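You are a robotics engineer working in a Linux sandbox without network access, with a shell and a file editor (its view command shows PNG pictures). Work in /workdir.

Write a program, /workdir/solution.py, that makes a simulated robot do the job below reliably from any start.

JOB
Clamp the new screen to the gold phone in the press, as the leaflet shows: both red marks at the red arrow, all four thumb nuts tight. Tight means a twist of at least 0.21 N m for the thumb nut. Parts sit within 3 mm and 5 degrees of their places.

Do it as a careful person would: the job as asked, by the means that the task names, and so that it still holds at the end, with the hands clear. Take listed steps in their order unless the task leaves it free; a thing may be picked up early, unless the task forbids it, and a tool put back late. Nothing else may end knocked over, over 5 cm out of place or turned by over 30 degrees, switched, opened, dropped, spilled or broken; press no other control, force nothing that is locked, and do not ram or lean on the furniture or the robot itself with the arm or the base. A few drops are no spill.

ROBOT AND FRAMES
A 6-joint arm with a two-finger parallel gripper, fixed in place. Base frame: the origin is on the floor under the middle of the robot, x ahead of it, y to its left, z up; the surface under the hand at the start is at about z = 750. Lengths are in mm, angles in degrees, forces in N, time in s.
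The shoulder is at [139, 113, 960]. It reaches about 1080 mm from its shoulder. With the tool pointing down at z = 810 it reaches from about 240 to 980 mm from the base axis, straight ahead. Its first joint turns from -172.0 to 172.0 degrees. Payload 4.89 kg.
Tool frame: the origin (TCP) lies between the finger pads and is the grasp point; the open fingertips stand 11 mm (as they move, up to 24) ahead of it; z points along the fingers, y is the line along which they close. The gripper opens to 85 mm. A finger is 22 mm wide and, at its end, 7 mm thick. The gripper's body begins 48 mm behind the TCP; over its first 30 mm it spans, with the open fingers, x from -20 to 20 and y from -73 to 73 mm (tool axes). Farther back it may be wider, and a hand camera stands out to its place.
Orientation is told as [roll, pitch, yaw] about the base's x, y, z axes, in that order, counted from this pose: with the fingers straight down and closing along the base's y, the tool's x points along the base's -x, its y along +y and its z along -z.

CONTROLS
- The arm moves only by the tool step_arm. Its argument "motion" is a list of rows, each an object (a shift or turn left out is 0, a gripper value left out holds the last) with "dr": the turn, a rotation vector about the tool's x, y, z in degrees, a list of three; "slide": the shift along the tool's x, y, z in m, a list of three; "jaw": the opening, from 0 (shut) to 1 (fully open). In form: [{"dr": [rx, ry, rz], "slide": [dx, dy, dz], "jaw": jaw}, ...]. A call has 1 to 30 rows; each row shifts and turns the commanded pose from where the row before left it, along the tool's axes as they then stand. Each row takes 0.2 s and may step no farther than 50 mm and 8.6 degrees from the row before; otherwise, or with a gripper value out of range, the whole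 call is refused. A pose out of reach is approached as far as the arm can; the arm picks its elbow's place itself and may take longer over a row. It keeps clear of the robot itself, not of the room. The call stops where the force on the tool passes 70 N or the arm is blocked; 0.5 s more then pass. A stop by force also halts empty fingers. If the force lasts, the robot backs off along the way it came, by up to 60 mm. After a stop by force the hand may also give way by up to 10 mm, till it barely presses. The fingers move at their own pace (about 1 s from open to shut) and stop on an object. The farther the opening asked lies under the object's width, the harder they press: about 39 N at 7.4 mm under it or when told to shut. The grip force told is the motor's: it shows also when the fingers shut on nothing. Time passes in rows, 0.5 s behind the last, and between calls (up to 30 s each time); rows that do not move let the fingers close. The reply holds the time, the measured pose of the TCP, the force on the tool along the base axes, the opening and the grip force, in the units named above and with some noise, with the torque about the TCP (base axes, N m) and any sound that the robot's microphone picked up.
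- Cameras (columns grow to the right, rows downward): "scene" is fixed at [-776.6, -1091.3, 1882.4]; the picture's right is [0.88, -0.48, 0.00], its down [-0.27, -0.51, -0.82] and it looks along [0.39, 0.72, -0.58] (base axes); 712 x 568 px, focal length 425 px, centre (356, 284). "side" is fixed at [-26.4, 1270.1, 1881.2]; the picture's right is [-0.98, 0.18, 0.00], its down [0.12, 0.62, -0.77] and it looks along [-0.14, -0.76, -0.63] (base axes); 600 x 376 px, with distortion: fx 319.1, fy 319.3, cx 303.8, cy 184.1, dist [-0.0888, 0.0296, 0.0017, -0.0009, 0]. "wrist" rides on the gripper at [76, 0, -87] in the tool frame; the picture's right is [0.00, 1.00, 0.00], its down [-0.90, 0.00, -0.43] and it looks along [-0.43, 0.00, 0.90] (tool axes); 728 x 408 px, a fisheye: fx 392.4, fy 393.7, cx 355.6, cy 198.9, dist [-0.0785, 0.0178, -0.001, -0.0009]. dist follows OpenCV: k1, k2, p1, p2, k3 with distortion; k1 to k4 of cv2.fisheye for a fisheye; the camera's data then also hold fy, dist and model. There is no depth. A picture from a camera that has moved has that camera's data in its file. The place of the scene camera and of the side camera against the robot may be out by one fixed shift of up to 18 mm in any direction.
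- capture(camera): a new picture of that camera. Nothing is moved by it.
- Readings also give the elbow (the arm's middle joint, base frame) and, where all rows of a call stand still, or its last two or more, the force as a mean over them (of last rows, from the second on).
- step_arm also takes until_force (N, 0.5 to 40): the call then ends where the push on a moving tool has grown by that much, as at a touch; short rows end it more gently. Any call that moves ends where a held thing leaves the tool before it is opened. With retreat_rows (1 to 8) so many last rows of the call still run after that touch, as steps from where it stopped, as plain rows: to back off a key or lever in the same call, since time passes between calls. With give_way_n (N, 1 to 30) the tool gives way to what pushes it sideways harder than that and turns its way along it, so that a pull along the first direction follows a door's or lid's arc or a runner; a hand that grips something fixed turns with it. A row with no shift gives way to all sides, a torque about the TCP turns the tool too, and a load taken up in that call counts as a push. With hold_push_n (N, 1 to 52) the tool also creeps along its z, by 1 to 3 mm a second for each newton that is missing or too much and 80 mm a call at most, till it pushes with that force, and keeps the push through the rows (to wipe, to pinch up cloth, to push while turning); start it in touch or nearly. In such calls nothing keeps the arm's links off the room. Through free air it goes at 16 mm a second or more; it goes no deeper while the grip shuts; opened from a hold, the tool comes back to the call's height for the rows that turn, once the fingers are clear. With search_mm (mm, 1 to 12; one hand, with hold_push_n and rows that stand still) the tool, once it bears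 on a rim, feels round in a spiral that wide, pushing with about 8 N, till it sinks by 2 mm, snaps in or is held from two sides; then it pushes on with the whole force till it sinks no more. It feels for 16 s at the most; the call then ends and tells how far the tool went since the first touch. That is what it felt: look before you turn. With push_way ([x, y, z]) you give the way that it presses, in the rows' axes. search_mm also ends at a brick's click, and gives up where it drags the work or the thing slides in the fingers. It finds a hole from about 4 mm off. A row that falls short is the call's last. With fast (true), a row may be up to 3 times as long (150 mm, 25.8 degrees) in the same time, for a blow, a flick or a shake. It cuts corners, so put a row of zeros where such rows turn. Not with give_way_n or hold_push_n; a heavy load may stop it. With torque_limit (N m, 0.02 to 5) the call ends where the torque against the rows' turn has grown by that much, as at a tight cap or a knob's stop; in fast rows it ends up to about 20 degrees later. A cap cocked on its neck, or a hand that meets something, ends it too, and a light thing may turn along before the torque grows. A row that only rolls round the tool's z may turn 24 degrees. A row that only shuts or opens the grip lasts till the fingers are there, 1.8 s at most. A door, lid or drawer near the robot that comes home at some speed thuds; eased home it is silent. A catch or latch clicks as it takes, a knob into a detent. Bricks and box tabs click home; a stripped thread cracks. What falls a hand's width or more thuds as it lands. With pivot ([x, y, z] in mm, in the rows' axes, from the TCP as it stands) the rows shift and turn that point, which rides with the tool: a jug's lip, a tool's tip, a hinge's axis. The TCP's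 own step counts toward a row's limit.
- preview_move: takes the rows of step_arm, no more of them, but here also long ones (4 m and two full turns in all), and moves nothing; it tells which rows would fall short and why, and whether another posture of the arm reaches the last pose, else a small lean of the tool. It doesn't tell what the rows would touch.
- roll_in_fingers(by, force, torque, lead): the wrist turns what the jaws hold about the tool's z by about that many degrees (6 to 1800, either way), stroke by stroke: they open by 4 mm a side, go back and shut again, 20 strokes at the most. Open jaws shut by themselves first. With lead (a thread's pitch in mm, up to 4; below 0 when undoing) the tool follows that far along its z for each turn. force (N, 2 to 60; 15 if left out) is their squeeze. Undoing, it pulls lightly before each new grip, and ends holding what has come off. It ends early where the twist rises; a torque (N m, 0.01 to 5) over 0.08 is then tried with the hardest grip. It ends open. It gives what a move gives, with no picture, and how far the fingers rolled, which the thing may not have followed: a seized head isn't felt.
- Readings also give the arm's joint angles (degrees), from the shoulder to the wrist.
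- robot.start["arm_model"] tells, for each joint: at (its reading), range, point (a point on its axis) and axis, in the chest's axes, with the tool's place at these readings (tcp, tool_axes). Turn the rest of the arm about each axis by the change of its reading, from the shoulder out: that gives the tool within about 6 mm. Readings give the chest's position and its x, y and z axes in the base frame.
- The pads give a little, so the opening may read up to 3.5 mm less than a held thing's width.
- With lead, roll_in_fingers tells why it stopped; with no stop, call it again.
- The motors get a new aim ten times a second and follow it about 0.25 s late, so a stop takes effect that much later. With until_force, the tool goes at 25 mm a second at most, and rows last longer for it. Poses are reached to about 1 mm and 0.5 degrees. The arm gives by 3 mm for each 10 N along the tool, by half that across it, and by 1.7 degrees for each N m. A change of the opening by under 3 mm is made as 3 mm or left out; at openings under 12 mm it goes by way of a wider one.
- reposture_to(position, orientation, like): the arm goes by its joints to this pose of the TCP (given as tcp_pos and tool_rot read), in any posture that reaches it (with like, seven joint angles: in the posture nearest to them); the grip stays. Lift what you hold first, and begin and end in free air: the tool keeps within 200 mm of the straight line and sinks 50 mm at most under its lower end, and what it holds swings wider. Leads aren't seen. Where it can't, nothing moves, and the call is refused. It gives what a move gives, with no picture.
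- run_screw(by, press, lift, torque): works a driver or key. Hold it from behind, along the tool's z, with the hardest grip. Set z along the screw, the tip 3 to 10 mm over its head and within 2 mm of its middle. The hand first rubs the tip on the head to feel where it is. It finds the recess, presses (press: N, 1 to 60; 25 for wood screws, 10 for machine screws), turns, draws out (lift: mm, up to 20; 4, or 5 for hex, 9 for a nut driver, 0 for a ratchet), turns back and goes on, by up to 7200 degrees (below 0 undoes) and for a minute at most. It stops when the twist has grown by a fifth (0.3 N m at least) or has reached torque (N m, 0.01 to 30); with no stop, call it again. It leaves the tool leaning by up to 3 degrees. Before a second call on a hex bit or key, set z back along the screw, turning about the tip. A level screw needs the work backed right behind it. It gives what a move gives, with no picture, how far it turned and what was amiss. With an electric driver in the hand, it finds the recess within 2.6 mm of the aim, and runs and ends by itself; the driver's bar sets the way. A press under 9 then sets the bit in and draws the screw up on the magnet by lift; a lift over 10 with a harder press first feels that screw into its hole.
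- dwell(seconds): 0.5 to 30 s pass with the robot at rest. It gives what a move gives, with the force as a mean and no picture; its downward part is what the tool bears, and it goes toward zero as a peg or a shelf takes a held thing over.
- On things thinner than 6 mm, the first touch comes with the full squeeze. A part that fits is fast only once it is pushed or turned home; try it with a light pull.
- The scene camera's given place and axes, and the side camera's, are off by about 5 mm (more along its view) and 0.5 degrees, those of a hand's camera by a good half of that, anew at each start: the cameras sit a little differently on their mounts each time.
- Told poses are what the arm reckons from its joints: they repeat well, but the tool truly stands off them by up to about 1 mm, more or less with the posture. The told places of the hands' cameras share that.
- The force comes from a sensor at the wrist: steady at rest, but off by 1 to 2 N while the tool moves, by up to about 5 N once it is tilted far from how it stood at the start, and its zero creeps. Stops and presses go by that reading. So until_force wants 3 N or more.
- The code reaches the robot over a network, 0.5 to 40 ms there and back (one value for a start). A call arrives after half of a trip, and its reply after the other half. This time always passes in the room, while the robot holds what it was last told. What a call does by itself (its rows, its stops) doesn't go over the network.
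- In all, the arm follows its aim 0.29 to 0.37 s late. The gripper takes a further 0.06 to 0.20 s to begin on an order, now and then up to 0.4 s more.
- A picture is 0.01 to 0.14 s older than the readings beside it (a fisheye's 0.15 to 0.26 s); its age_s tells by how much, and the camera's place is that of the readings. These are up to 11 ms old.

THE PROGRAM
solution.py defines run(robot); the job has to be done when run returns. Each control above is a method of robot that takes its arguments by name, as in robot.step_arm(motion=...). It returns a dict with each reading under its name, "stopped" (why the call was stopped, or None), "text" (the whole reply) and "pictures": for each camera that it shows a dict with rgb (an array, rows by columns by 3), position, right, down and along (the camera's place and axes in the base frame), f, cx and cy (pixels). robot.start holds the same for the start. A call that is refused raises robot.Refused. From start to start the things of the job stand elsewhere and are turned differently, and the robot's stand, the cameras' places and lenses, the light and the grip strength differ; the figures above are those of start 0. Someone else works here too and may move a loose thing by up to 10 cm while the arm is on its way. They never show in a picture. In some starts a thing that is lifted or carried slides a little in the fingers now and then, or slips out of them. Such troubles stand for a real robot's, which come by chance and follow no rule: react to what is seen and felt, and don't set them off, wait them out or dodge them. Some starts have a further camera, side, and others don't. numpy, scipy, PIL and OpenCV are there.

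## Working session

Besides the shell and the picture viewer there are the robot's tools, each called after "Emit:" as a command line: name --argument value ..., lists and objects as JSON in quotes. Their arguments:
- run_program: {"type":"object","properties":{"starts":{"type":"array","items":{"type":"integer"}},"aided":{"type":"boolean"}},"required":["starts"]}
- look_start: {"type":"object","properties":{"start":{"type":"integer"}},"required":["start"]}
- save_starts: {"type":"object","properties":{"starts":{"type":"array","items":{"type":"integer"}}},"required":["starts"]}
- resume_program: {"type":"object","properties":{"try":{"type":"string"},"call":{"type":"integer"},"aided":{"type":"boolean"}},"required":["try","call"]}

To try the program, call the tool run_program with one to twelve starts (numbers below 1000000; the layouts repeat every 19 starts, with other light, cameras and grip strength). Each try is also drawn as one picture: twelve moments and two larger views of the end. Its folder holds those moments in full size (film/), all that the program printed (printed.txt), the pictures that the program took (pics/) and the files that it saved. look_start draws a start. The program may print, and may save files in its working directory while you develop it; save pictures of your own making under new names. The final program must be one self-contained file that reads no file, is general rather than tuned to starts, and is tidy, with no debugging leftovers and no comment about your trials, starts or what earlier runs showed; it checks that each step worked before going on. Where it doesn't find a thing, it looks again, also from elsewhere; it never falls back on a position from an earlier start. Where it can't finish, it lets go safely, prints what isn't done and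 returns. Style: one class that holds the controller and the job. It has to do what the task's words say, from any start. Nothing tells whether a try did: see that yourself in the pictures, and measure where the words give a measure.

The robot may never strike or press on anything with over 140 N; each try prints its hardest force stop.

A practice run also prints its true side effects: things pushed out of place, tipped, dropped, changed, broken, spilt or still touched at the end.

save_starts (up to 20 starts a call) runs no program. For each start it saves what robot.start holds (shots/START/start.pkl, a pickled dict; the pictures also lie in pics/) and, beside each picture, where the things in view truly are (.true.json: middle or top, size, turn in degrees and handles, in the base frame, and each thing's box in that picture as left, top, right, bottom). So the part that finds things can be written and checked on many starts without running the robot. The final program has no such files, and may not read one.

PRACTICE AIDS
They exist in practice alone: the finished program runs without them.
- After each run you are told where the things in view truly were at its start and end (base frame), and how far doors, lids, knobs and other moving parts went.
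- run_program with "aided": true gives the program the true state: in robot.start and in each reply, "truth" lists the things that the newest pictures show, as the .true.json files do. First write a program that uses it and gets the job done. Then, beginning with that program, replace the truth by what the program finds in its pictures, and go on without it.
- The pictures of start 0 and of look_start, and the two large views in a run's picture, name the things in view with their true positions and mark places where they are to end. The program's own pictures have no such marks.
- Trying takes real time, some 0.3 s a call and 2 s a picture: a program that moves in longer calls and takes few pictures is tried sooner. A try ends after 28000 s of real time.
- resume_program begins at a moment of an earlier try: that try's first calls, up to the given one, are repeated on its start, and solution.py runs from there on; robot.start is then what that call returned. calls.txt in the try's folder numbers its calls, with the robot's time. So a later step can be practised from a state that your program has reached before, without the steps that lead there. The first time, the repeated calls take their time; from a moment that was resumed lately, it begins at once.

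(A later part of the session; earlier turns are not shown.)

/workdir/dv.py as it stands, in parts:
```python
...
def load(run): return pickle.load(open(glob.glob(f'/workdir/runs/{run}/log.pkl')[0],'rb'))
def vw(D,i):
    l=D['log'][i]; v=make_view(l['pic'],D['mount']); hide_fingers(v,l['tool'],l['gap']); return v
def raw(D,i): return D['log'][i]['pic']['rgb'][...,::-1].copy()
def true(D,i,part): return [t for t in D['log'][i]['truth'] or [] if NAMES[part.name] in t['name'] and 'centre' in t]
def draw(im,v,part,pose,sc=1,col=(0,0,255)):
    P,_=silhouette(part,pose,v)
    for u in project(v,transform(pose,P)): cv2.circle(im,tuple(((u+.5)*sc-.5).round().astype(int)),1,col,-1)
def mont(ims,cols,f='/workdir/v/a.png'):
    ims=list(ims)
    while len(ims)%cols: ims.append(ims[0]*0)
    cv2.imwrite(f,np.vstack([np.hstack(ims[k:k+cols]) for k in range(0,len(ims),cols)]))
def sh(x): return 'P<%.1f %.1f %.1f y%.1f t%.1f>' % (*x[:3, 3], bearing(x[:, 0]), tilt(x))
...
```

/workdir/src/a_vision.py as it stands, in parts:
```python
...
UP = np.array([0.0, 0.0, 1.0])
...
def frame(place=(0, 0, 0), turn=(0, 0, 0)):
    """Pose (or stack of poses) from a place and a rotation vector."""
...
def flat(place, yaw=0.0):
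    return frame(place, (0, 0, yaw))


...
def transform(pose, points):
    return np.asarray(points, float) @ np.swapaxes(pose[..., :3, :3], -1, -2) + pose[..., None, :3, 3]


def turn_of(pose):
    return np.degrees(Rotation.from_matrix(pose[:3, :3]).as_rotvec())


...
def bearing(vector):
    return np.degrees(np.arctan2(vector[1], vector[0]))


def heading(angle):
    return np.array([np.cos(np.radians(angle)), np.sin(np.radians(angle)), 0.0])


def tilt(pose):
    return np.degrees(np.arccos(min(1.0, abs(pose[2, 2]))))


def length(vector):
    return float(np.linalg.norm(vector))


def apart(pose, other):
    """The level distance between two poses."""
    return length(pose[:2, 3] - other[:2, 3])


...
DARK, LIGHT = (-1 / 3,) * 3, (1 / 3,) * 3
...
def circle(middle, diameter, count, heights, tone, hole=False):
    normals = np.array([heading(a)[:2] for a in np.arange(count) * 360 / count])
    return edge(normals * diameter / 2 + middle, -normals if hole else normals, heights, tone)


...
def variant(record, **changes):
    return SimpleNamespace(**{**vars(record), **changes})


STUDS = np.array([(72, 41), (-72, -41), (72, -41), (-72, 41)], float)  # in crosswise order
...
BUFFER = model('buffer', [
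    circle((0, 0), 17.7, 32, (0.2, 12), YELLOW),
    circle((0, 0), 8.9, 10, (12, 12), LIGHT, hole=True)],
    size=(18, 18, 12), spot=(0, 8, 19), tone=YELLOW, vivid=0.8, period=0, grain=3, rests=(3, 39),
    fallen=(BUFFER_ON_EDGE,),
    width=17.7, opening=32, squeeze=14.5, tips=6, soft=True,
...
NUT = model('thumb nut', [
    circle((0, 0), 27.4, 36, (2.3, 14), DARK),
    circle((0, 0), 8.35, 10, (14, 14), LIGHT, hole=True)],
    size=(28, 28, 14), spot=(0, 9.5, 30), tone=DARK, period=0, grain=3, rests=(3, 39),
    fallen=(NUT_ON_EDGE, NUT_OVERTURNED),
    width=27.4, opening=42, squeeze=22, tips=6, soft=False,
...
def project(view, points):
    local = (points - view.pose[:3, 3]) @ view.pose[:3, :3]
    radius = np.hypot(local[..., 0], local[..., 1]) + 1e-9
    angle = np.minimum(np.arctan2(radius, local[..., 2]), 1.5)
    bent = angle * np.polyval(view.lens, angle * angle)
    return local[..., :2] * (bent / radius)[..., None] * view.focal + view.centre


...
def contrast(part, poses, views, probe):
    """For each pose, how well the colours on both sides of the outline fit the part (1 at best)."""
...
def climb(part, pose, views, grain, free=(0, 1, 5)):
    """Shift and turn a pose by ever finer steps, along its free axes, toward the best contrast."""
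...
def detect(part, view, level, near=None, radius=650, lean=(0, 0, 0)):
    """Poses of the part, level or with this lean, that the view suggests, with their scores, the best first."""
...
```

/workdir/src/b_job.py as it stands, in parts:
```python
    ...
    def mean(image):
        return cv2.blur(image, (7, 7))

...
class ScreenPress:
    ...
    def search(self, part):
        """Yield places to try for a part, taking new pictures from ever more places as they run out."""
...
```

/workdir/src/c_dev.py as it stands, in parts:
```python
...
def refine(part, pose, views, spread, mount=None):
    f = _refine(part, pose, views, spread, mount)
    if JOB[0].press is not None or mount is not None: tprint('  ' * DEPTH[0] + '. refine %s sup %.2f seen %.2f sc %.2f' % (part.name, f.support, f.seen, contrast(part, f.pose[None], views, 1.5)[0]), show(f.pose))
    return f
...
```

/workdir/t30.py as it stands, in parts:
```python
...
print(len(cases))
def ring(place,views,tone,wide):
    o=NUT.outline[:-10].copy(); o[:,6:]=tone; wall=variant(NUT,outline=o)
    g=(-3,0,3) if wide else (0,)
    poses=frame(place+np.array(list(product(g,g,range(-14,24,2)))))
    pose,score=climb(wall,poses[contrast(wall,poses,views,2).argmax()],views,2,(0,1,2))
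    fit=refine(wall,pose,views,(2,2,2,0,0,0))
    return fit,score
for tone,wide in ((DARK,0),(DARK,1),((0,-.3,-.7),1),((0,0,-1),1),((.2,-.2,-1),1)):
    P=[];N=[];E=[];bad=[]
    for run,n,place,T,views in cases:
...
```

```bash
cd /workdir && python - <<'E'
s=open('t30.py').read()
i=s.index('def ring('); j=s.index('    P=[];N=[]')
s=s[:i]+'''def ring(place,views,tone,wide):
    o=NUT.outline[:-10].copy(); o[:,6:]=tone; wall=variant(NUT,outline=o)
    found=[climb(wall,frame(place+rise*UP),views,3,(0,1)) for rise in range(-12,25,4)]
    fits=[(refine(wall,pose,views,(2,2,2,0,0,0)),score) for pose,score in sorted(found,key=lambda item:-item[1])[:wide]]
    return max(fits,key=lambda item:item[0].support)
for tone,wide in (((0,-.3,-.7),4),((0,-.3,-.7),10),((0,-.15,-.85),5)):
'''+s[j:]
open('t31.py','w').write(s)
E
time python t31.py 046 050
```

```text
193
[ 0.  -0.3 -0.7] 4 pos min [0.38 0.5 ] mean [0.83 0.74] err mean [0.14 0.14 1.24] sd [0.66 0.5  1.45] max [ 2.21  1.45 11.96] 
  neg ['0.17/0.36', '0.33/0.57', '0.21/0.41', '0.13/0.15', '0.81/0.79', '0.78/0.70', '0.22/0.28'] 
  low 18 ['48#138 0.78/0.57', '48#144 0.89/0.60', '49#148 0.82/0.57', '50#143 0.86/0.58', '54#128 0.81/0.59', '55#137 0.85/0.57', '56#142 0.82/0.55', '57#136 0.86/0.57']
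[ 0.  -0.3 -0.7] 10 pos min [0.38 0.46] mean [0.84 0.72] err mean [0.14 0.14 1.33] sd [0.67 0.52 1.52] max [ 2.21  1.44 11.87] 
  neg ['0.18/0.26', '0.33/0.57', '0.21/0.41', '0.13/0.15', '0.81/0.79', '0.78/0.70', '0.22/0.28'] 
  low 33 ['48#114 0.86/0.55', '48#138 0.78/0.57', '48#144 0.89/0.60', '49#136 0.83/0.51', '49#148 0.82/0.57', '50#143 0.86/0.58', '52#110 0.88/0.50', '54#128 0.81/0.59']
[ 0.   -0.15 -0.85] 5 pos min [0.33 0.51] mean [0.83 0.74] err mean [0.15 0.13 1.33] sd [0.67 0.52 1.43] max [ 2.21  1.45 11.49] 
  neg ['0.19/0.27', '0.36/0.47', '0.22/0.34', '0.11/0.12', '0.81/0.79', '0.76/0.73', '0.22/0.41'] 
  low 21 ['51#153 0.83/0.56', '54#128 0.76/0.59', '55#137 0.85/0.57', '55#155 0.83/0.57', '55#161 0.90/0.56', '57#130 0.85/0.58', '57#136 0.85/0.58', '57#142 0.85/0.60']
real	3m18.168s
user	3m13.383s
sys	0m3.792s
```

```bash
cd /workdir && python - <<'E'
from dv import *
D=load('050_start63'); ims=[]
print(true(D,90,NUT), D['level'])
o=NUT.outline[:-10].copy(); o[:,6:]=(0,-.3,-.7); wall=variant(NUT,outline=o)
views=[vw(D,89),vw(D,90)]
for z in (806,808,810,812):
    p,s=climb(wall,frame((617.5,-313,z)),views,3,(0,1)); f=refine(wall,p,views,(2,2,2,0,0,0)); print(z,sh(p),round(s,2),sh(f.pose),f.support,[refine(wall,p,[v],(2,2,1,0,0,0)).support for v in views])
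p=frame((617.5,-313,809))
for i,v in zip((89,90),views):
    u=project(v,p[:3,3]).astype(int)
    im=cv2.resize(raw(D,i),None,fx=4,fy=4,interpolation=cv2.INTER_CUBIC); draw(im,v,wall,p,4)
    y0=max(0,u[1]*4-300); ims.append(im[y0:y0+640,u[0]*4-320:u[0]*4+320])
mont(ims,2)
E
```

```text
[{'name': 'thumb nut', 'centre': [488.0, -630.0, 763.0], 'size': [28.0, 28.0, 15.0], 'yaw': -90.0, 'tilt': 0, 'foot_top_z': [756.0, 771.0]}, {'name': 'thumb nut', 'centre': [599.0, -323.0, 802.0], 'size': [28.0, 28.0, 15.0], 'yaw': 111.0, 'tilt': 90, 'foot_top_z': [784.0, 821.0]}, {'name': 'thumb nut', 'centre': [617.0, -313.0, 816.0], 'size': [28.0, 28.0, 15.0], 'yaw': 158.0, 'tilt': 0, 'foot_top_z': [809.0, 824.0]}, {'name': 'thumb nut', 'centre': [731.0, -686.0, 757.0], 'size': [28.0, 28.0, 15.0], 'yaw': 100.0, 'tilt': 0, 'foot_top_z': [750.0, 765.0]}] 749.5634093940704
806 P<615.2 -314.5 806.0 y0.0 t0.0> 0.45 P<616.4 -313.2 807.1 y0.0 t0.0> 0.4166666666666667 [np.float64(0.6111111111111112), np.float64(0.19444444444444445)]
808 P<611.5 -318.2 808.0 y0.0 t0.0> 0.48 P<612.2 -318.4 810.2 y0.0 t0.0> 0.20833333333333334 [np.float64(0.3611111111111111), np.float64(0.05555555555555555)]
810 P<613.0 -316.8 810.0 y0.0 t0.0> 0.52 P<611.5 -317.2 809.8 y0.0 t0.0> 0.19444444444444445 [np.float64(0.3888888888888889), np.float64(0.1111111111111111)]
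812 P<614.5 -316.0 812.0 y0.0 t0.0> 0.56 P<614.6 -314.8 813.8 y0.0 t0.0> 0.1527777777777778 [np.float64(0.3333333333333333), np.float64(0.19444444444444445)]
```

View /workdir/v/a.png

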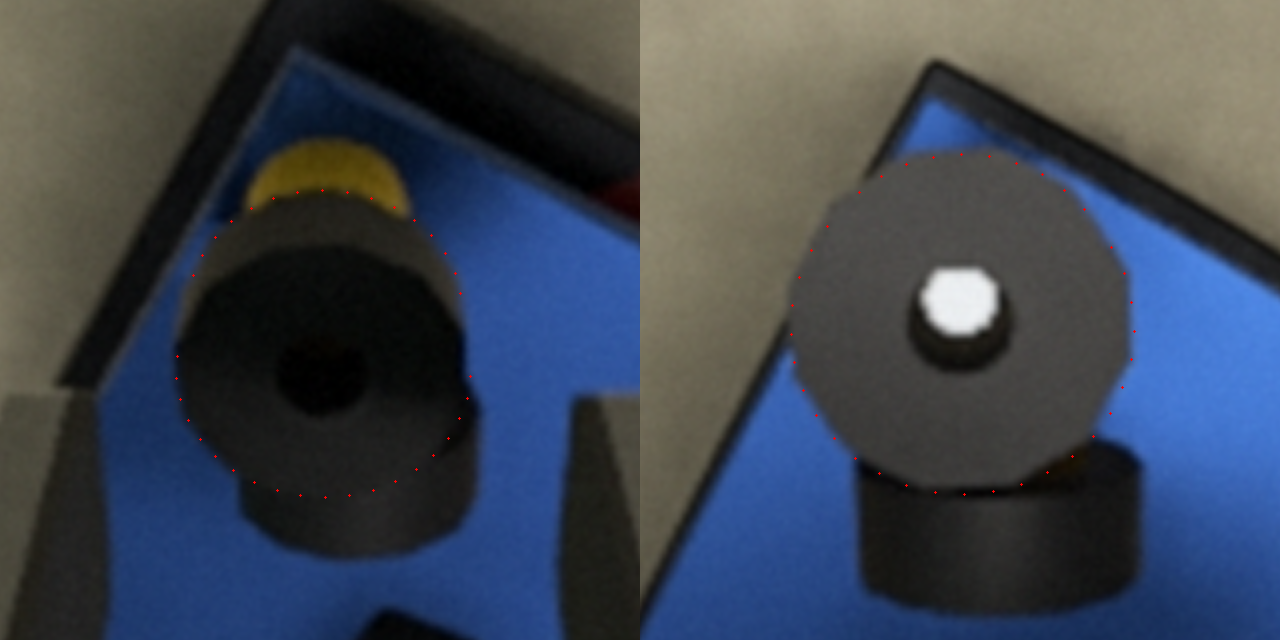

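```bash
cd /workdir && cat > t32.py <<'E'
import sys
from dv import *
cases=[]
for f in sorted(sum([glob.glob(f'runs/{r}_start*/log.pkl') for r in sys.argv[1:]],[])):
    run=f.split('/')[1]; D=load(run)
    for i,l in enumerate(D['log']):
        if l['part']=='thumb nut' and l['grip'] is not None and tilt(l['grip'])<5 and l['gap']>25:
            known=l['tool']@l['grip']
            T=[t for t in true(D,i,NUT) if length(np.subtract(t['centre'],known[:3,3]+7*UP))<8]
            if T: cases.append((run,i,known,T[0],vw(D,i)))
print(len(cases))
for tone in (DARK,(0,-.3,-.7),(0,0,-1)):
    o=NUT.outline.copy(); o[:-10,6:]=tone; shape=variant(NUT,outline=o); R=[]; bad=[]
    for run,i,known,T,view in cases:
        pose,_=climb(shape,known,[view],3,(0,))
        fit=refine(shape,pose,[view],(3,0.3,0.5,0,1,0))
        b,a=contrast(shape,np.array([known,fit.pose]),[view],1.0)
        acc=fit.support>0.85 or (fit.support>0.4 and a>b+0.08)
        e=lambda p:(np.subtract(T['centre'][:2],p[:2,3]))@known[:2,0]
        R.append((fit.support,a,acc,e(fit.pose),e(fit.pose if acc else known)))
        if abs(R[-1][4])>1.3: bad.append('%s#%d sup%.2f e%.1f k%.1f'%(run[-2:],i,fit.support,R[-1][4],e(known)))
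    R=np.array(R,float); print(np.round(tone,2),'mean',R.mean(0),'sd',R.std(0),'min',R.min(0)[:2],'\n ',len(bad),bad[:12])
E
time python t32.py 046 050
```

```text
302
[-0.33 -0.33 -0.33] mean [ 0.67  0.51  0.21 -1.12 -0.99] sd [0.15 0.11 0.41 0.94 0.69] min [0.09 0.13] 
  102 ['48#79 sup0.76 e-1.5 k-1.5', '48#88 sup0.71 e-1.9 k-1.9', '48#89 sup0.79 e-1.8 k-1.8', '48#90 sup0.49 e-1.3 k-1.3', '48#97 sup0.97 e-1.9 k-1.4', '48#98 sup0.82 e-1.4 k-1.4', '48#106 sup0.69 e-2.3 k-1.2', '48#107 sup0.74 e-3.2 k-3.2', '48#108 sup0.82 e-3.1 k-3.1', '49#86 sup0.65 e-1.5 k-1.5', '49#104 sup0.47 e-1.8 k-0.7', '49#116 sup0.85 e-1.3 k-1.4']
[ 0.  -0.3 -0.7] mean [ 0.67  0.52  0.19 -1.13 -0.96] sd [0.14 0.11 0.39 0.92 0.69] min [0.09 0.16] 
  97 ['48#79 sup0.76 e-1.5 k-1.5', '48#88 sup0.71 e-1.9 k-1.9', '48#90 sup0.54 e-1.3 k-1.3', '48#97 sup0.97 e-1.9 k-1.4', '48#98 sup0.85 e-1.4 k-1.4', '48#106 sup0.69 e-2.3 k-1.2', '48#107 sup0.76 e-3.2 k-3.2', '48#108 sup0.76 e-3.1 k-3.1', '49#86 sup0.65 e-1.5 k-1.5', '49#104 sup0.50 e-1.9 k-0.7', '49#116 sup0.82 e-1.4 k-1.4', '49#117 sup0.56 e-1.3 k-1.3']
[ 0  0 -1] mean [ 0.67  0.52  0.16 -1.07 -0.95] sd [0.15 0.11 0.37 1.19 0.69] min [0.09 0.18] 
  96 ['48#79 sup0.76 e-1.5 k-1.5', '48#88 sup0.71 e-1.9 k-1.9', '48#90 sup0.54 e-1.3 k-1.3', '48#97 sup0.97 e-1.9 k-1.4', '48#98 sup0.85 e-1.4 k-1.4', '48#106 sup0.69 e-2.3 k-1.2', '48#107 sup0.76 e-3.2 k-3.2', '48#108 sup0.68 e-3.1 k-3.1', '49#86 sup0.65 e-1.5 k-1.5', '49#104 sup0.53 e-1.7 k-0.7', '49#116 sup0.82 e-1.4 k-1.4', '49#117 sup0.56 e-1.3 k-1.3']
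real	0m30.802s
user	0m26.097s
sys	0m4.080s
```

```bash
cd /workdir && cat > t33.py <<'E'
import re,sys
from dv import *
R=[]
for f in sorted(sum([glob.glob(f'runs/{r}_start*/trace.txt') for r in sys.argv[1:]],[])):
    run=f.split('/')[1]; L=open(f).read().split('\n'); D=None; out=[]
    for i,l in enumerate(L):
        m=re.search(r'^ +set_down \(P<(\S+) (\S+) (80\d\.\d) y(\S+) .*-> (\w+) T<(\S+) (\S+) (\S+)',l)
        if not m: continue
        g=[x for x in L[i-8:i] if 'check_grip' in x][-1]
        c=re.search(r'at P<(\S+) (\S+) (\S+) .*TRUE\[\[(\S+), (\S+)\] z\[(\S+),.*#(\d+)',g)
        if not c: continue
        D=D or load(run); n=int(c[7])
        P=[t for k in range(n,n-3,-1) for t in D['log'][k]['truth'] if t['name']=='press base' and 'centre' in t]
        if not P: continue
        press=flat(P[0]['centre'],P[0]['yaw']+90); studs=transform(press,np.c_[STUDS,np.zeros(4)])[:,:2]
        goal=np.array([float(m[1]),float(m[2])]); st=studs[np.argmin(np.linalg.norm(studs-goal,axis=1))]
        est=np.array([float(c[1]),float(c[2])]); tr=np.array([float(c[4]),float(c[5])])
        h=heading(float(m[4]))[:2]; s=heading(float(m[4])+90)[:2]
        miss=(tr-est+goal)-st
        R.append((miss@h,miss@s,(tr-est)@h,(st-goal)@h,float(c[6])-float(c[3])-(750-D['level']))); out.append('%.1f,%.1f'%(miss@h,miss@s))
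    print(run,out)
R=np.array(R); print(len(R),'mean',R.mean(0),'sd',R.std(0))
E
python t33.py 046 050
```

```text
046_start48 ['-1.3,0.4', '-1.4,-0.6', '-0.3,-0.4', '-2.2,0.0']
046_start49 ['-1.6,1.7', '-1.2,-0.1', '-0.9,-0.2', '-1.0,0.5']
046_start50 ['-1.8,0.0', '-1.0,0.7', '-0.9,0.4', '-0.9,0.3']
046_start51 ['-1.5,-0.3', '-2.0,0.2', '-1.7,0.1', '-1.1,0.4']
046_start52 ['-1.8,-0.6', '-1.6,1.1', '-1.5,1.1', '-2.6,-0.1']
046_start53 ['-0.4,-0.6', '-0.7,0.7', '-1.3,0.2', '-1.6,0.4']
046_start54 ['-0.8,1.1', '-1.4,-0.6', '-1.5,0.2', '-1.4,1.2']
046_start55 ['-0.7,0.0', '-1.7,0.1', '-0.6,0.5', '-2.0,-0.1']
046_start56 ['-1.1,0.1', '-1.7,0.6', '-0.8,1.0', '-2.0,0.3']
046_start57 ['-0.6,0.2', '-1.7,0.2', '-1.0,0.1', '-1.5,-0.2']
046_start58 ['-1.3,0.0', '-0.8,1.2', '-0.3,-0.0', '-1.4,0.4']
046_start59 ['-0.8,-0.8', '-0.5,1.2', '-1.7,0.6', '-1.0,0.4']
050_start60 ['-1.3,0.5', '-1.2,-0.6', '-1.9,0.7', '-0.4,0.2']
050_start61 ['-0.5,-0.8', '-1.1,-0.2', '-1.2,0.1', '-0.3,0.9']
050_start62 ['-1.9,-0.0', '-0.6,-0.9', '-1.3,-0.1', '0.1,0.0']
050_start63 ['-1.9,-1.3', '-1.9,-0.6', '-0.2,0.8', '-0.8,0.1', '0.2,0.8', '-0.5,1.1', '-0.5,0.4', '0.6,0.8']
050_start64 ['-1.2,-1.3', '-1.1,0.1', '-1.2,0.6', '-0.6,-1.1']
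050_start65 ['-1.9,0.8', '-0.1,-0.5', '-0.1,1.1', '-1.4,0.3']
050_start66 ['-1.3,0.1', '-1.2,-0.7', '-1.0,-0.2', '-1.4,0.7', '-0.7,-0.6']
050_start67 ['-1.0,-0.7']
050_start68 ['-2.5,1.6', '-1.1,-0.5', '-2.7,1.4', '-1.8,0.3']
050_start69 ['-1.5,-0.2', '-0.5,0.2', '-0.7,0.8', '-0.8,1.0']
050_start70 ['-1.6,-0.2', '-1.5,0.6', '-1.0,0.3', '-1.2,0.1']
050_start71 ['0.2,0.1', '-1.2,0.1', '-1.0,0.7', '-1.6,-0.2', '-1.1,0.8']
99 mean [-1.14  0.2  -1.06  0.08  0.34] sd [0.62 0.62 0.66 0.49 0.81]
```

```bash
cd /workdir && cat > t34.py <<'E'
import re,sys
from dv import *
def cases(part):
    C=[]
    for f in sorted(sum([glob.glob(f'runs/{r}_start*/trace.txt') for r in ('046','050')],[])):
        run=f.split('/')[1]; L=open(f).read().split('\n'); D=None
        for i,l in enumerate(L):
            if 'approach_ring  -> (P' in l and 'refine '+part.name in L[i-2]:
                m=re.search(r'P<(\S+) (\S+) (\S+) y\S+ t(\S+)> TRUE\[\[(\S+), (\S+)\] z\[(\S+), \S+ y\S+ t(\d+)\] #(\d+)',L[i-1])
                if not m or int(m[8])>1: continue
                D=D or load(run); n=int(m[9])
                if tilt(D['log'][n]['tool'])>3: continue
                h=-D['log'][n]['tool'][:3,0]; h[2]=0
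                C.append((frame([float(m[k]) for k in (1,2,3)]),np.array([float(m[5]),float(m[6]),float(m[7])-750+D['level']]),h,[vw(D,n-1),vw(D,n)]))
    return C
def test(C,shape,tag,spread=(4,4,4,15,15,0)):
    E=[]
    for p,t,h,views in C:
        f=refine(shape,p,views,spread); e=t-f.pose[:3,3]; E.append((e@h,e@np.cross(UP,h),e[2],f.support,turn_of(flat((0,0,0),-bearing(h))@f.pose@flat((0,0,0),bearing(h)))[1]))
    E=np.array(E); print(tag,len(E),'along,side,z,sup,pitch mean',E.mean(0),'sd',E.std(0),flush=True)
if __name__=='__main__':
    C=cases(NUT)
    def nut(d,lo,hi,hole): return variant(NUT,outline=np.vstack([circle((0,0),d,36,(lo,hi),DARK),circle((0,0),hole,10,(hi,hi),LIGHT,hole=True)]))
    test(C,NUT,'now'); test(C,NUT,'now level',(4,4,4,0,0,0))
    for a in ((27.4,4,15,8.35),(27.0,4,15,8.35),(27.0,2.3,14,8.35),(27.4,2.3,14,9),(27.7,4,15,8.35)): test(C,nut(*a),a)
    C=cases(BUFFER); test(C,BUFFER,'buffer')
E
time python t34.py
```

```text
now 95 along,side,z,sup,pitch mean [-0.58 -0.59  0.33  0.95 -1.12] sd [0.99 0.69 1.64 0.03 0.52]
now level 95 along,side,z,sup,pitch mean [-0.5  -0.58  0.53  0.95  0.  ] sd [1.   0.7  1.64 0.03 0.  ]
(27.4, 4, 15, 8.35) 95 along,side,z,sup,pitch mean [-0.2  -0.49  0.89  0.96 -0.3 ] sd [0.99 0.67 1.63 0.03 0.46]
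(27.0, 4, 15, 8.35) 95 along,side,z,sup,pitch mean [ 0.32 -0.34 -0.33  0.96 -0.04] sd [0.97 0.65 1.61 0.03 0.44]
(27.0, 2.3, 14, 8.35) 95 along,side,z,sup,pitch mean [-0.07 -0.45 -0.83  0.96 -0.8 ] sd [0.98 0.66 1.61 0.03 0.48]
(27.4, 2.3, 14, 9) 95 along,side,z,sup,pitch mean [-1.15 -0.74  1.49  0.94 -2.08] sd [1.01 0.76 1.71 0.04 1.25]
(27.7, 4, 15, 8.35) 95 along,side,z,sup,pitch mean [-0.58 -0.59  1.74  0.95 -0.53] sd [0.99 0.7  1.65 0.03 0.56]
buffer 100 along,side,z,sup,pitch mean [-0.44 -0.48  0.7   0.88 -1.11] sd [0.56 0.61 0.48 0.03 1.08]
real	0m43.107s
user	0m38.907s
sys	0m2.809s
```

```bash
cd /workdir && cat > t35.py <<'E'
from t34 import *
C=cases(NUT)
def nut(d,lo,hi,hole): return variant(NUT,outline=np.vstack([circle((0,0),d,36,(lo,hi),DARK),circle((0,0),hole,10,(hi,hi),LIGHT,hole=True)]))
for a in ((27.2,4,15,8.35),(27.4,4,15,8.1)):
  shape=nut(*a); G={}
  for p,t,h,views in C:
    f=refine(shape,p,views,(4,4,4,15,15,0)); e=t-f.pose[:3,3]
    G.setdefault(round(t[2]-749.5),[]).append((e@h,e@np.cross(UP,h),e[2]))
  for k in sorted(G): E=np.array(G[k]); print(a,k,len(E),E.mean(0),E.std(0))
E
time python t35.py
```

```text
(27.2, 4, 15, 8.35) -1 2 [ 0.21 -0.    0.6 ] [0.06 0.27 0.14]
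(27.2, 4, 15, 8.35) 0 28 [-0.11 -0.63  0.56] [0.59 0.54 0.3 ]
(27.2, 4, 15, 8.35) 1 16 [ 0.18 -0.22 -0.5 ] [2.07 0.88 3.78]
(27.2, 4, 15, 8.35) 5 2 [ 0.6  -0.12  0.54] [0.17 0.09 0.22]
(27.2, 4, 15, 8.35) 6 27 [ 0.09 -0.43  0.35] [0.43 0.46 0.41]
(27.2, 4, 15, 8.35) 7 20 [ 0.08 -0.33  0.38] [0.53 0.75 0.26]
(27.4, 4, 15, 8.1) -1 2 [0.23 0.01 0.54] [0.06 0.26 0.13]
(27.4, 4, 15, 8.1) 0 28 [-0.08 -0.62  0.48] [0.59 0.54 0.29]
(27.4, 4, 15, 8.1) 1 16 [ 0.21 -0.2  -0.58] [2.07 0.87 3.77]
(27.4, 4, 15, 8.1) 5 2 [ 0.64 -0.13  0.42] [0.18 0.07 0.21]
(27.4, 4, 15, 8.1) 6 27 [ 0.12 -0.42  0.26] [0.43 0.46 0.42]
(27.4, 4, 15, 8.1) 7 20 [ 0.12 -0.32  0.26] [0.53 0.75 0.25]
real	0m14.218s
user	0m11.652s
sys	0m2.189s
```

```bash
cd /workdir && python - <<'E'
s=open('t30.py').read()
i=s.index('def ring(')
s=s[:i]+'''def nut(d,lo,hi,hole,tone): return variant(NUT,outline=np.vstack([circle((0,0),d,36,(lo,hi),tone)]))
for a in ((27.4,2.3,14,8.35,DARK),(27.4,4,15,8.1,DARK),(27.4,4,15,8.1,(0,-.3,-.7))):
    wall=nut(*a); G={}
    for run,n,place,T,views in cases:
        if T is None or (run[-2:],n)==('63',90): continue
        poses=frame(place+np.array(list(product((-2,0,2),(-2,0,2),range(-14,24,2)))))
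        pose,score=climb(wall,poses[contrast(wall,poses,views,2).argmax()],views,2,(0,1,2))
        fit=refine(wall,pose,views,(2,2,2,0,0,0))
        G.setdefault(T['foot_top_z'][0],[]).append((fit.pose[2,3]-place[2]+NUT.seat,fit.support,score))
    for k in sorted(G): E=np.array(G[k]); print(a[:4],k,len(E),'z-level,sup,score',E.mean(0),'sd',E.std(0),'min',E.min(0),'max z %.1f'%E[:,0].max())
'''
open('t36.py','w').write(s)
s=open('t32.py').read()
s=s.replace("for tone in (DARK,(0,-.3,-.7),(0,0,-1)):","for tone in (DARK,(0,-.3,-.7)):").replace("o=NUT.outline.copy(); o[:-10,6:]=tone;","o=np.vstack([circle((0,0),27.4,36,(4,15),tone),circle((0,0),8.1,10,(15,15),LIGHT,hole=True)]);")
open('t37.py','w').write(s)
E
(python t36.py 046 050 > o36.txt &) ; python t37.py 046 050; sleep 45; cat o36.txt
```

```text
302
[-0.33 -0.33 -0.33] mean [ 0.67  0.51  0.13 -0.17 -0.73] sd [0.14 0.11 0.33 0.89 0.72] min [0.09 0.15] 
  75 ['48#79 sup0.82 e-1.5 k-1.5', '48#88 sup0.65 e-1.9 k-1.9', '48#89 sup0.82 e-1.8 k-1.8', '48#90 sup0.50 e-1.3 k-1.3', '48#98 sup0.85 e-1.4 k-1.4', '48#107 sup0.73 e-3.2 k-3.2', '48#108 sup0.73 e-1.5 k-3.1', '49#86 sup0.62 e-1.5 k-1.5', '49#116 sup0.82 e-1.4 k-1.4', '49#117 sup0.59 e-1.3 k-1.3', '50#94 sup0.59 e-1.4 k-1.4', '50#95 sup0.56 e-1.5 k-1.5']
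[ 0.  -0.3 -0.7] mean [ 0.67  0.51  0.09 -0.21 -0.77] sd [0.13 0.1  0.29 0.93 0.73] min [0.09 0.12] 
  80 ['48#79 sup0.82 e-1.5 k-1.5', '48#88 sup0.68 e-1.9 k-1.9', '48#89 sup0.79 e-1.8 k-1.8', '48#90 sup0.50 e-1.3 k-1.3', '48#98 sup0.85 e-1.4 k-1.4', '48#107 sup0.64 e-3.2 k-3.2', '48#108 sup0.70 e-3.1 k-3.1', '49#86 sup0.62 e-1.5 k-1.5', '49#116 sup0.82 e-1.4 k-1.4', '49#117 sup0.59 e-1.3 k-1.3', '50#86 sup0.62 e-1.4 k-1.4', '50#94 sup0.62 e-1.4 k-1.4']
```

```bash
cd /workdir && cat o36.txt; cat > t38.py <<'E'
s=open('t32.py').read(); exec(s[:s.index('for tone in')])
o=np.vstack([circle((0,0),27.4,36,(4,15),DARK),circle((0,0),8.1,10,(15,15),LIGHT,hole=True)]); shape=variant(NUT,outline=o); ims=[]; R=[]
for run,i,known,T,view in cases:
    pose,_=climb(shape,known,[view],3,(0,))
    fit=refine(shape,pose,[view],(3,0.3,0.5,0,1,0))
    b,a=contrast(shape,np.array([known,fit.pose]),[view],1.0)
    e=lambda p:(np.subtract(T['centre'][:2],p[:2,3]))@known[:2,0]
    R.append((e(fit.pose),fit.support,a,b,e(known)))
    if abs(e(fit.pose))>1.7:
        print(run[-2:],i,np.round(R[-1],2))
        im=cv2.resize(np.uint8(np.nan_to_num(view.rgb[...,::-1],nan=200).clip(0,255)),None,fx=2,fy=2); draw(im,view,shape,fit.pose,2)
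        u=project(view,known[:3,3]+8*UP).astype(int)*2; ims.append(im[u[1]-140:u[1]+140,u[0]-150:u[0]+150])
R=np.array(R); print(np.percentile(R[:,0],(5,25,50,75,95)))
mont(ims[:16],4)
E
python t38.py 046 050
```

```text
302
55 116 [-2.83  0.94  0.53  0.52 -3.76]
58 88 [-1.89  0.56  0.37  0.41 -2.84]
60 111 [-1.92  0.66  0.61  0.59 -2.27]
63 96 [-2.1   0.31  0.26  0.17 -0.43]
65 98 [ 3.75  0.1   0.15  0.16 -1.07]
68 130 [-1.86  0.5   0.5   0.5  -1.97]
70 89 [ 4.56  0.09  0.2   0.27 -0.68]
70 98 [ 3.26  0.09  0.15  0.29 -1.73]
71 112 [-6.69  0.25  0.33  0.27 -1.33]
71 182 [ 4.12  0.1   0.25  0.24 -0.53]
[-1.39 -0.61 -0.18  0.24  0.9 ]
```

View /workdir/v/a.png

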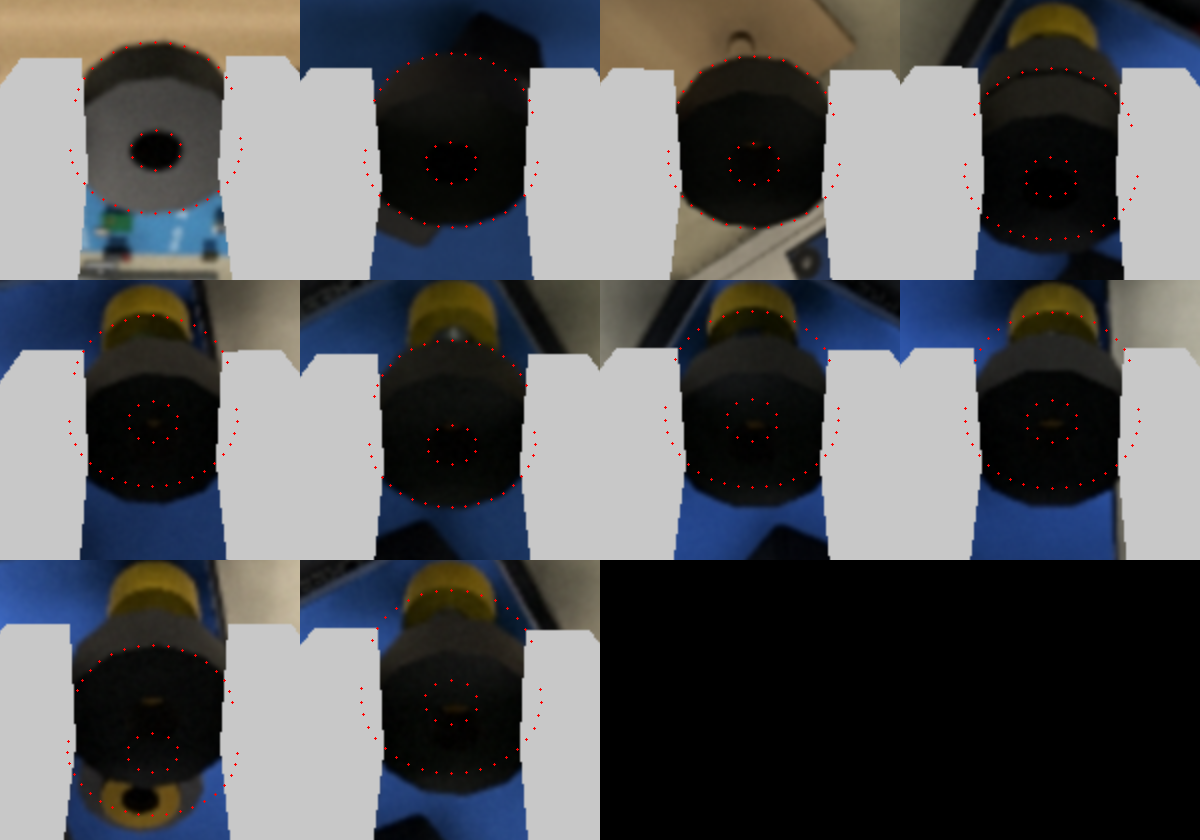

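```bash
cd /workdir && sleep 20; cat o36.txt; pgrep -f t36
```

```text
(no output)
```

```bash
cd /workdir && time python t36.py 046 050
```

```text
193
(27.4, 2.3, 14, 8.35) 801.0 67 z-level,sup,score [52.12  0.79  0.68] sd [0.58 0.05 0.06] min [50.81  0.67  0.55] max z 53.4
(27.4, 2.3, 14, 8.35) 802.0 83 z-level,sup,score [52.83  0.79  0.67] sd [0.55 0.05 0.05] min [51.4   0.68  0.57] max z 54.3
(27.4, 2.3, 14, 8.35) 803.0 9 z-level,sup,score [54.18  0.79  0.67] sd [0.77 0.03 0.03] min [52.61  0.75  0.64] max z 55.5
(27.4, 2.3, 14, 8.35) 809.0 26 z-level,sup,score [59.66  0.8   0.73] sd [0.4  0.05 0.05] min [59.04  0.67  0.64] max z 61.0
(27.4, 4, 15, 8.1) 801.0 67 z-level,sup,score [50.9   0.8   0.69] sd [0.51 0.05 0.05] min [49.7   0.69  0.56] max z 52.1
(27.4, 4, 15, 8.1) 802.0 83 z-level,sup,score [51.66  0.8   0.68] sd [0.48 0.05 0.05] min [50.27  0.69  0.56] max z 52.8
(27.4, 4, 15, 8.1) 803.0 9 z-level,sup,score [53.16  0.79  0.68] sd [0.77 0.03 0.03] min [51.76  0.74  0.65] max z 54.5
(27.4, 4, 15, 8.1) 809.0 26 z-level,sup,score [58.47  0.8   0.73] sd [0.43 0.06 0.05] min [57.83  0.68  0.65] max z 60.0
(27.4, 4, 15, 8.1) 801.0 67 z-level,sup,score [50.7   0.82  0.82] sd [0.54 0.05 0.05] min [49.63  0.74  0.71] max z 52.0
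(27.4, 4, 15, 8.1) 802.0 83 z-level,sup,score [51.34  0.83  0.81] sd [0.49 0.05 0.05] min [49.98  0.72  0.69] max z 52.5
(27.4, 4, 15, 8.1) 803.0 9 z-level,sup,score [52.8   0.82  0.83] sd [0.64 0.03 0.03] min [51.35  0.76  0.78] max z 53.7
(27.4, 4, 15, 8.1) 809.0 26 z-level,sup,score [58.39  0.84  0.81] sd [0.29 0.05 0.04] min [57.73  0.72  0.72] max z 58.9
real	0m36.707s
user	0m33.805s
sys	0m2.548s
```

```bash
cd /workdir && cat t26.py
```

```text
import re,glob,sys,numpy as np
from collections import Counter
C=Counter()
for f in sorted(sum([glob.glob(f'runs/{r}_*/trace.txt') for r in sys.argv[1:]],[])):
    nut=False; ev=None
    for l in open(f):
        l=l.strip()
        if l.startswith('> fit_'): nut='nut' in l
        if not nut: continue
        T=re.search(r'TRUE\[\[(\S+), (\S+)\] z\[(\S+), (\S+)\] y\S+ t(\d+)',l)
        if l.startswith('> set_down'): ev=[]; P=[float(x) for x in re.search(r'P<(\S+) (\S+) (\S+) y(\S+)',l).groups()]
        elif ev is not None and T and (l.startswith('push') or l.startswith('search')):
            t=[float(x) for x in re.search(r'T<(\S+) (\S+) (\S+)',l).groups()]
            why='' if l.startswith('push') else ('sank' if 'it sank' in l else re.search(r'row \d+: (.{25})',l)[1] if 'row' in l else '?')
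            ev.append('%s%s z%d t%s h%.1f d(%.1f %.1f)'%(l[0],why,float(T[3]),T[5],t[2]-P[2],t[0]-P[0],t[1]-P[1]))
        elif l.startswith('set_down') and ev is not None:
            C[(ev[0].split(' h')[0] if ev else '',len(ev))]+=1
            if len(ev)>1: print(f[5:16],' | '.join(ev))
            ev=None
print(sorted(C.items()))
```

```bash
cd /workdir && cat > t39.py <<'E'
from dv import *
def nut(tone): return variant(NUT,outline=np.vstack([circle((0,0),27.4,36,(4,15),tone),circle((0,0),8.1,10,(15,15),LIGHT,hole=True)]))
shapes=[NUT,nut(DARK),nut((0,-.3,-.7))]; G=[[] for _ in shapes]; B=[[] for _ in shapes]
for run in sorted(glob.glob('runs/050_*')+glob.glob('runs/046_*')):
    D=load(run[5:])
    for i in (2,5,8,11):
        v=vw(D,i); T=true(D,i,NUT)
        for k,s in enumerate(shapes):
            for p,sc in detect(s,v,D['level']+3):
                d=min([length(p[:2,3]-t['centre'][:2]) for t in T]+[99])
                if apart(p,D['press'])<450: (G if d<10 else B)[k].append(sc)
for g,b in zip(G,B): g=np.array(g); b=np.array(b); print(len(g),np.percentile(g,(1,5,25,50)),'false >.5',(b>.5).sum(),'>.65',(b>.65).sum(),'>.7',(b>.7).sum(), 'true<.65',(g<.65).sum())
E
time python t39.py
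```

```text
232 [0.29 0.56 0.88 0.92] false >.5 28 >.65 0 >.7 0 true<.65 16
231 [0.29 0.58 0.89 0.93] false >.5 30 >.65 0 >.7 0 true<.65 14
231 [0.29 0.58 0.88 0.93] false >.5 30 >.65 0 >.7 0 true<.65 15
real	0m33.942s
user	0m30.640s
sys	0m3.269s
```

```bash
cd /workdir && cat > t40.py <<'E'
import re,glob,sys
from collections import Counter
C=Counter()
for f in sorted(sum([glob.glob(f'runs/{r}_start*/trace.txt') for r in sys.argv[1:]],[])):
    L=open(f).read().split('\n'); nut=False
    for i,l in enumerate(L):
        if l.startswith('> fit_'): nut='nut' in l
        if 'find_stud (' in l and '->' in l:
            m=re.search(r'refine stud sup (\S+) seen \S+ sc (\S+)',L[i-1]); two='refine stud' in L[i-2]
            ok=m and float(m[1])>0.65 and float(m[2])>0.45
            C[(nut,bool(ok),two)]+=1
            if not ok: print(f[5:16],i,nut,L[i-2].strip()[:60],'|',L[i-1].strip()[:60], re.search(r'#\d+',' '.join(L[i-6:i]))[0])
print(C)
E
python t40.py 046 050
```

```text
046_start59 164 False . refine stud sup 0.62 seen 1.00 sc -0.17 P<544.9 0.5 810.3  | . refine stud sup 0.62 seen 1.00 sc 0.45 P<546.4 0.2 810.3 y #49
050_start65 272 False . refine stud sup 0.50 seen 1.00 sc 0.27 P<407.2 -190.6 811. | . refine stud sup 0.62 seen 1.00 sc -0.30 P<407.5 -191.2 811 #72
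Counter({(True, True, False): 103, (False, True, False): 100, (False, False, True): 2, (True, True, True): 1})
```

```bash
cd /workdir && grep -n "^ *move (" runs/050_*/trace.txt runs/046_*/trace.txt | sed 's/runs\///; s/\/trace.txt//; s/  */ /g' | cut -c1-200
```

```text
050_start60:324: move (T<738.2 -300.4 857.4 y-124.8 t0.4> 40) -> False T<734.7 -303.1 858.0 y-124.6 t0.0>None
050_start61:503: move (T<584.6 -434.1 857.6 y-50.2 t0.3> 25) -> False T<584.2 -434.3 857.9 y-50.2 t0.2>stopped in row 3: the held thing left the tool; the commanded pose is now the measured one
050_start62:650: move (T<492.7 -137.8 864.1 y-29.4 t0.0> 40) -> False T<495.5 -135.6 854.0 y-29.0 t2.5>None
050_start63:384: move (T<618.8 -311.9 847.4 y-160.7 t0.1> 25) -> False T<619.0 -311.9 852.5 y-160.9 t0.1>None
050_start63:421: move (T<618.2 -311.9 845.9 y-160.5 t0.0> 25) -> False T<619.0 -312.2 851.0 y-160.3 t0.1>None
050_start63:456: move (T<617.4 -312.7 845.9 y-160.6 t0.2> 25) -> False T<618.0 -312.9 850.9 y-160.5 t0.0>None
050_start63:491: move (T<618.3 -312.5 846.9 y-160.4 t0.3> 25) -> False T<618.9 -312.8 851.5 y-160.6 t0.4>None
050_start63:560: move (T<618.5 -312.3 846.9 y-160.3 t0.1> 25) -> False T<618.2 -312.1 852.0 y-160.6 t0.4>None
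050_start64:278: move (T<390.6 -254.2 857.8 y-61.1 t0.0> 25) -> False T<390.7 -254.3 857.4 y-60.9 t0.0>stopped in row 3: the held thing left the tool; the commanded pose is now the measured one
050_start64:439: move (T<656.1 -286.8 863.8 y175.0 t0.0> 25) -> False T<610.9 -432.8 860.0 y-128.1 t0.4>stopped in row 7: the held thing left the tool; the commanded pose is now the measured one
050_start65:461: move (T<824.2 -623.7 883.8 y20.0 t15.0> 40) -> False T<794.0 -591.6 881.5 y1.5 t13.6>None
050_start66:375: move (T<355.7 550.8 864.7 y118.7 t0.0> 25) -> False T<436.3 558.9 862.9 y96.6 t0.2>stopped in row 9: the held thing left the tool; the commanded pose is now the measured one
050_start67:60: move (T<480.3 71.9 798.0 y-4.3 t0.0> 6) -> False T<480.4 71.4 797.9 y-4.1 t0.1>stopped in row 3: the held thing left the tool; the commanded pose is now the measured one
050_start67:150: move (T<357.4 -231.7 858.5 y-86.1 t0.2> 25) -> False T<357.2 -231.8 859.1 y-86.1 t0.1>stopped in row 3: the held thing left the tool; the commanded pose is now the measured one
050_start67:335: move (T<705.4 -363.3 858.5 y-40.1 t0.1> 25) -> False T<705.3 -363.4 858.7 y-40.1 t0.1>stopped in row 3: the held thing left the tool; the commanded pose is now the measured one
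050_start67:511: move (T<757.2 -429.3 1038.5 y-70.0 t15.0> 40) -> False T<754.7 -410.9 1037.2 y-67.5 t14.7>None
050_start67:522: move (T<792.3 -354.6 787.9 y76.8 t35.0> 6) -> False T<792.3 -354.5 787.7 y76.7 t35.0>stopped in row 3: the held thing left the tool; the commanded pose is now the measured one
050_start67:555: move (T<328.1 -182.3 858.5 y-60.9 t30.0> 40) -> False T<338.3 -200.7 860.3 y-60.8 t24.4>None
050_start67:557: move (T<336.3 -197.0 829.3 y-60.9 t30.0>) -> False T<338.5 -200.6 860.4 y-60.8 t24.3>None
050_start68:309: move (T<806.0 -657.2 866.7 y30.0 t35.0> 40) -> False T<781.6 -624.0 867.2 y4.6 t31.0>None
050_start71:531: move (T<626.7 362.2 1056.7 y32.6 t12.0> 40) -> False T<628.3 360.7 1052.3 y32.6 t11.7>None
046_start48:21: move (T<473.7 -19.2 858.7 y-4.3 t0.2> 25) -> False T<473.8 -18.8 858.3 y-4.3 t0.1>stopped in row 3: the held thing left the tool; the commanded pose is now the measured one
046_start49:266: move (T<803.6 -657.3 865.9 y30.0 t35.0> 40) -> False T<779.6 -625.8 865.4 y6.2 t31.5>None
046_start54:2: move (T<-37.5 -466.4 1039.2 y-101.8 t0.0> 40) -> False T<77.0 -280.6 1037.8 y-67.9 t0.4>None
046_start55:237: move (T<329.8 -574.0 790.5 y-70.1 t0.2> 6) -> False T<329.9 -573.9 790.3 y-70.3 t0.4>stopped in row 2: the held thing left the tool; the commanded pose is now the measured one
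046_start57:57: move (T<549.4 82.4 798.2 y4.7 t0.2> 6) -> False T<548.7 82.5 796.7 y4.8 t0.3>stopped in row 3: the held thing left the tool; the commanded pose is now the measured one
```

```bash
cd /workdir && p(){ sed -n "$2,$3p" runs/$1/trace.txt | grep -v "\. refine" | cut -c1-200; echo; }; p 050_start60 316 328; p 050_start68 300 325; p 050_start67 545 575; p 046_start54 1 5
```

```text
      follow_press  -> True P<666.3 -344.7 749.4 y1.9 t0.0>TRUE[[665.0, -345.0] z[750.0, 811.0] y2 t0]
    ring_on (thumb nut 0) -> P<735.8 -302.4 807.4 y0.0 t0.0> 
    feel (T<735.8 -302.4 835.9 y55.5 t0.0>) -> True T<736.0 -302.4 836.1 y55.3 t0.0> F[-0.2, -0.5, -0.3]
    stroke T<737.1 -300.5 835.6 y-124.9 t0.2> F [0.7, 4.2, -0.2] T 0.04 gap 27.9 27.8  TRUE[[736.0, -301.0] z[808.0, 823.0] y8 t0] 
    stroke T<737.2 -300.3 834.5 y-124.5 t0.2> F [3.9, 5.1, -0.3] T 0.05 gap 27.9 27.6  TRUE[[736.0, -301.0] z[808.0, 823.0] y-172 t0] 
    stroke T<737.5 -299.7 835.0 y-124.3 t0.3> F [4.3, 4.6, 0.4] T 0.04 gap 27.9 27.7  TRUE[[736.0, -302.0] z[807.0, 822.0] y8 t0] 
    stroke T<738.4 -300.3 833.6 y-124.8 t0.4> F [8.9, 7.6, -0.3] T 0.05 gap 27.9 27.4  TRUE[[736.0, -302.0] z[806.0, 821.0] y-172 t0] 
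    move (T<738.2 -300.4 857.4 y-124.8 t0.4> 40) -> False T<734.7 -303.1 858.0 y-124.6 t0.0>None
  spin (P<735.8 -302.4 807.4 y0.0 t0.0> 11) -> None 
      track (pressure plate P<667.1 -344.5 782.5 y2.2 t0.0> (view84)) -> P<666.4 -345.2 782.4 y1.7 t0.2> TRUE[[666.0, -345.0] z[783.0, 811.0] y2 t0] #84
    follow_press  -> True P<666.3 -344.7 749.4 y1.9 t0.0>TRUE[[665.0, -345.0] z[750.0, 811.0] y1 t0]

      track (pressure plate P<573.3 -344.8 783.7 y-0.2 t0.0> (view83)) -> P<572.7 -344.8 783.7 y-0.2 t0.2> TRUE[[573.0, -344.0] z[783.0, 811.0] y0 t0] #83
    follow_press  -> True P<572.7 -344.7 750.6 y-0.2 t0.0>TRUE[[572.0, -344.0] z[750.0, 811.0] y0 t0]
  ring_on (buffer 2) -> P<644.6 -386.2 789.5 y0.0 t0.0> 
> fit_ring (buffer 3) t=449
  > fetch (buffer ()) t=449
    sightings (buffer) -> ((P<837.6 -563.9 753.6 y0.0 t0.0> view10)) 
    > approach_ring (buffer P<837.6 -563.9 753.6 y0.0 t0.0> view10) t=454
      ring_grasp  -> T<825.7 -570.8 780.7 y30.0 t35.0> 
      move (T<806.0 -657.2 866.7 y30.0 t35.0> 40) -> False T<781.6 -624.0 867.2 y4.6 t31.0>None
      locate  -> P<836.4 -566.2 753.6 y-0.0 t2.0> TRUE[[839.0, -564.0] z[750.0, 762.0] y33 t0] #84
      locate  -> P<844.4 -561.9 746.9 y-0.0 t0.9> TRUE[[839.0, -564.0] z[750.0, 762.0] y33 t0] #85
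    approach_ring  -> (P<844.4 -561.9 746.9 y0.0 t0.0> view84 T<832.5 -568.8 774.0 y30.0 t35.0>) 
      feel (T<832.5 -568.8 774.0 y30.0 t35.0>) -> False T<830.9 -570.3 776.7 y29.9 t34.9> F[1.1, 0.1, 0.2]
      check_grip  -> True gap 15.9 f5 grip [ 2.37  0.2  35.94] [-0.   32.87 -0.  ] at P<796.9 -589.0 827.8 y29.8 t2.0> TRUE[[791.0, -593.0] z[829.0, 841.0] y33 t0] #86
    take  -> True 
  > put_aside () t=476
    feel (T<518.6 -479.1 772.7 y15.0 t32.9>) -> False T<518.4 -479.8 778.6 y14.9 t33.0> F[1.1, 0.3, -0.4]TRUE[[529.0, -477.0] z[751.0, 763.0] y18 t0]
  put_aside () -> (P<531.2 -475.7 750.5 y-177.9 t0.0> view87) 
  > fetch (buffer ((P<531.2 -475.7 750.5 y-177.9 t0.0> view87))) t=487
    > approach_ring (buffer P<531.2 -475.7 750.5 y-177.9 t0.0> view87) t=488
      ring_grasp  -> T<531.2 -475.7 780.6 y-57.9 t0.0> 

        locate  -> None TRUE[[354.0, -231.0] z[745.0, 781.0] y-61 t90] #134
      approach_ring  -> None 
        locate  -> (thumb nut P<354.6 -229.9 751.0 y119.1 t1.8>) TRUE[[354.0, -231.0] z[745.0, 781.0] y-61 t90] #136
        ring_grasp  -> T<349.7 -221.0 781.7 y-60.9 t30.0> 
        move (T<328.1 -182.3 858.5 y-60.9 t30.0> 40) -> False T<338.3 -200.7 860.3 y-60.8 t24.4>None
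      approach_fallen (thumb nut P<356.9 -231.3 750.7 y93.8 t0.0>) -> (P<358.0 -236.0 764.7 y119.1 t90.0> view136 T<349.7 -221.0 781.7 y-60.9 t30.0>) 
        move (T<336.3 -197.0 829.3 y-60.9 t30.0>) -> False T<338.5 -200.6 860.4 y-60.8 t24.3>None
        feel (T<349.7 -221.0 781.7 y-60.9 t30.0>) -> False T<338.4 -200.7 858.5 y-60.8 t24.3> F[-0.7, -0.3, 0.1]
      take  -> False 
      > approach_ring (thumb nut P<358.0 -236.0 764.7 y119.1 t90.0> view136) t=1065
        ring_grasp  -> T<354.4 -229.6 784.3 y-60.9 t0.0> 
        locate  -> None TRUE[[354.0, -231.0] z[745.0, 781.0] y-61 t90] #137
      approach_ring  -> None 
        locate  -> (thumb nut P<354.5 -229.8 752.4 y119.3 t1.2>) TRUE[[354.0, -231.0] z[745.0, 781.0] y-61 t90] #139
        ring_grasp  -> T<354.4 -229.5 785.7 y-60.7 t0.0> 
      approach_fallen (thumb nut P<358.0 -236.0 764.7 y119.1 t90.0>) -> (P<357.9 -235.9 766.1 y119.3 t90.0> view139 T<354.4 -229.5 785.7 y-60.7 t0.0>) 
        feel (T<354.4 -229.5 785.7 y-60.7 t0.0>) -> True T<353.9 -229.4 785.6 y-61.0 t0.4> F[-0.5, -0.4, 0.1]
        check_grip  -> True gap 26.0 f18 grip [-8.45 -0.11 24.2 ] [ -0.   -89.66   0.  ] at P<357.9 -236.6 834.0 y-30.6 t89.7> TRUE[[354.0, -230.0] z[817.0, 854.0] y-61 t90] #140

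> survey () t=0
    move (T<-37.5 -466.4 1039.2 y-101.8 t0.0> 40) -> False T<77.0 -280.6 1037.8 y-67.9 t0.4>None
  find_press () -> P<387.4 -181.4 750.0 y100.5 t0.0> 
> fit_flat (phone) t=78
```

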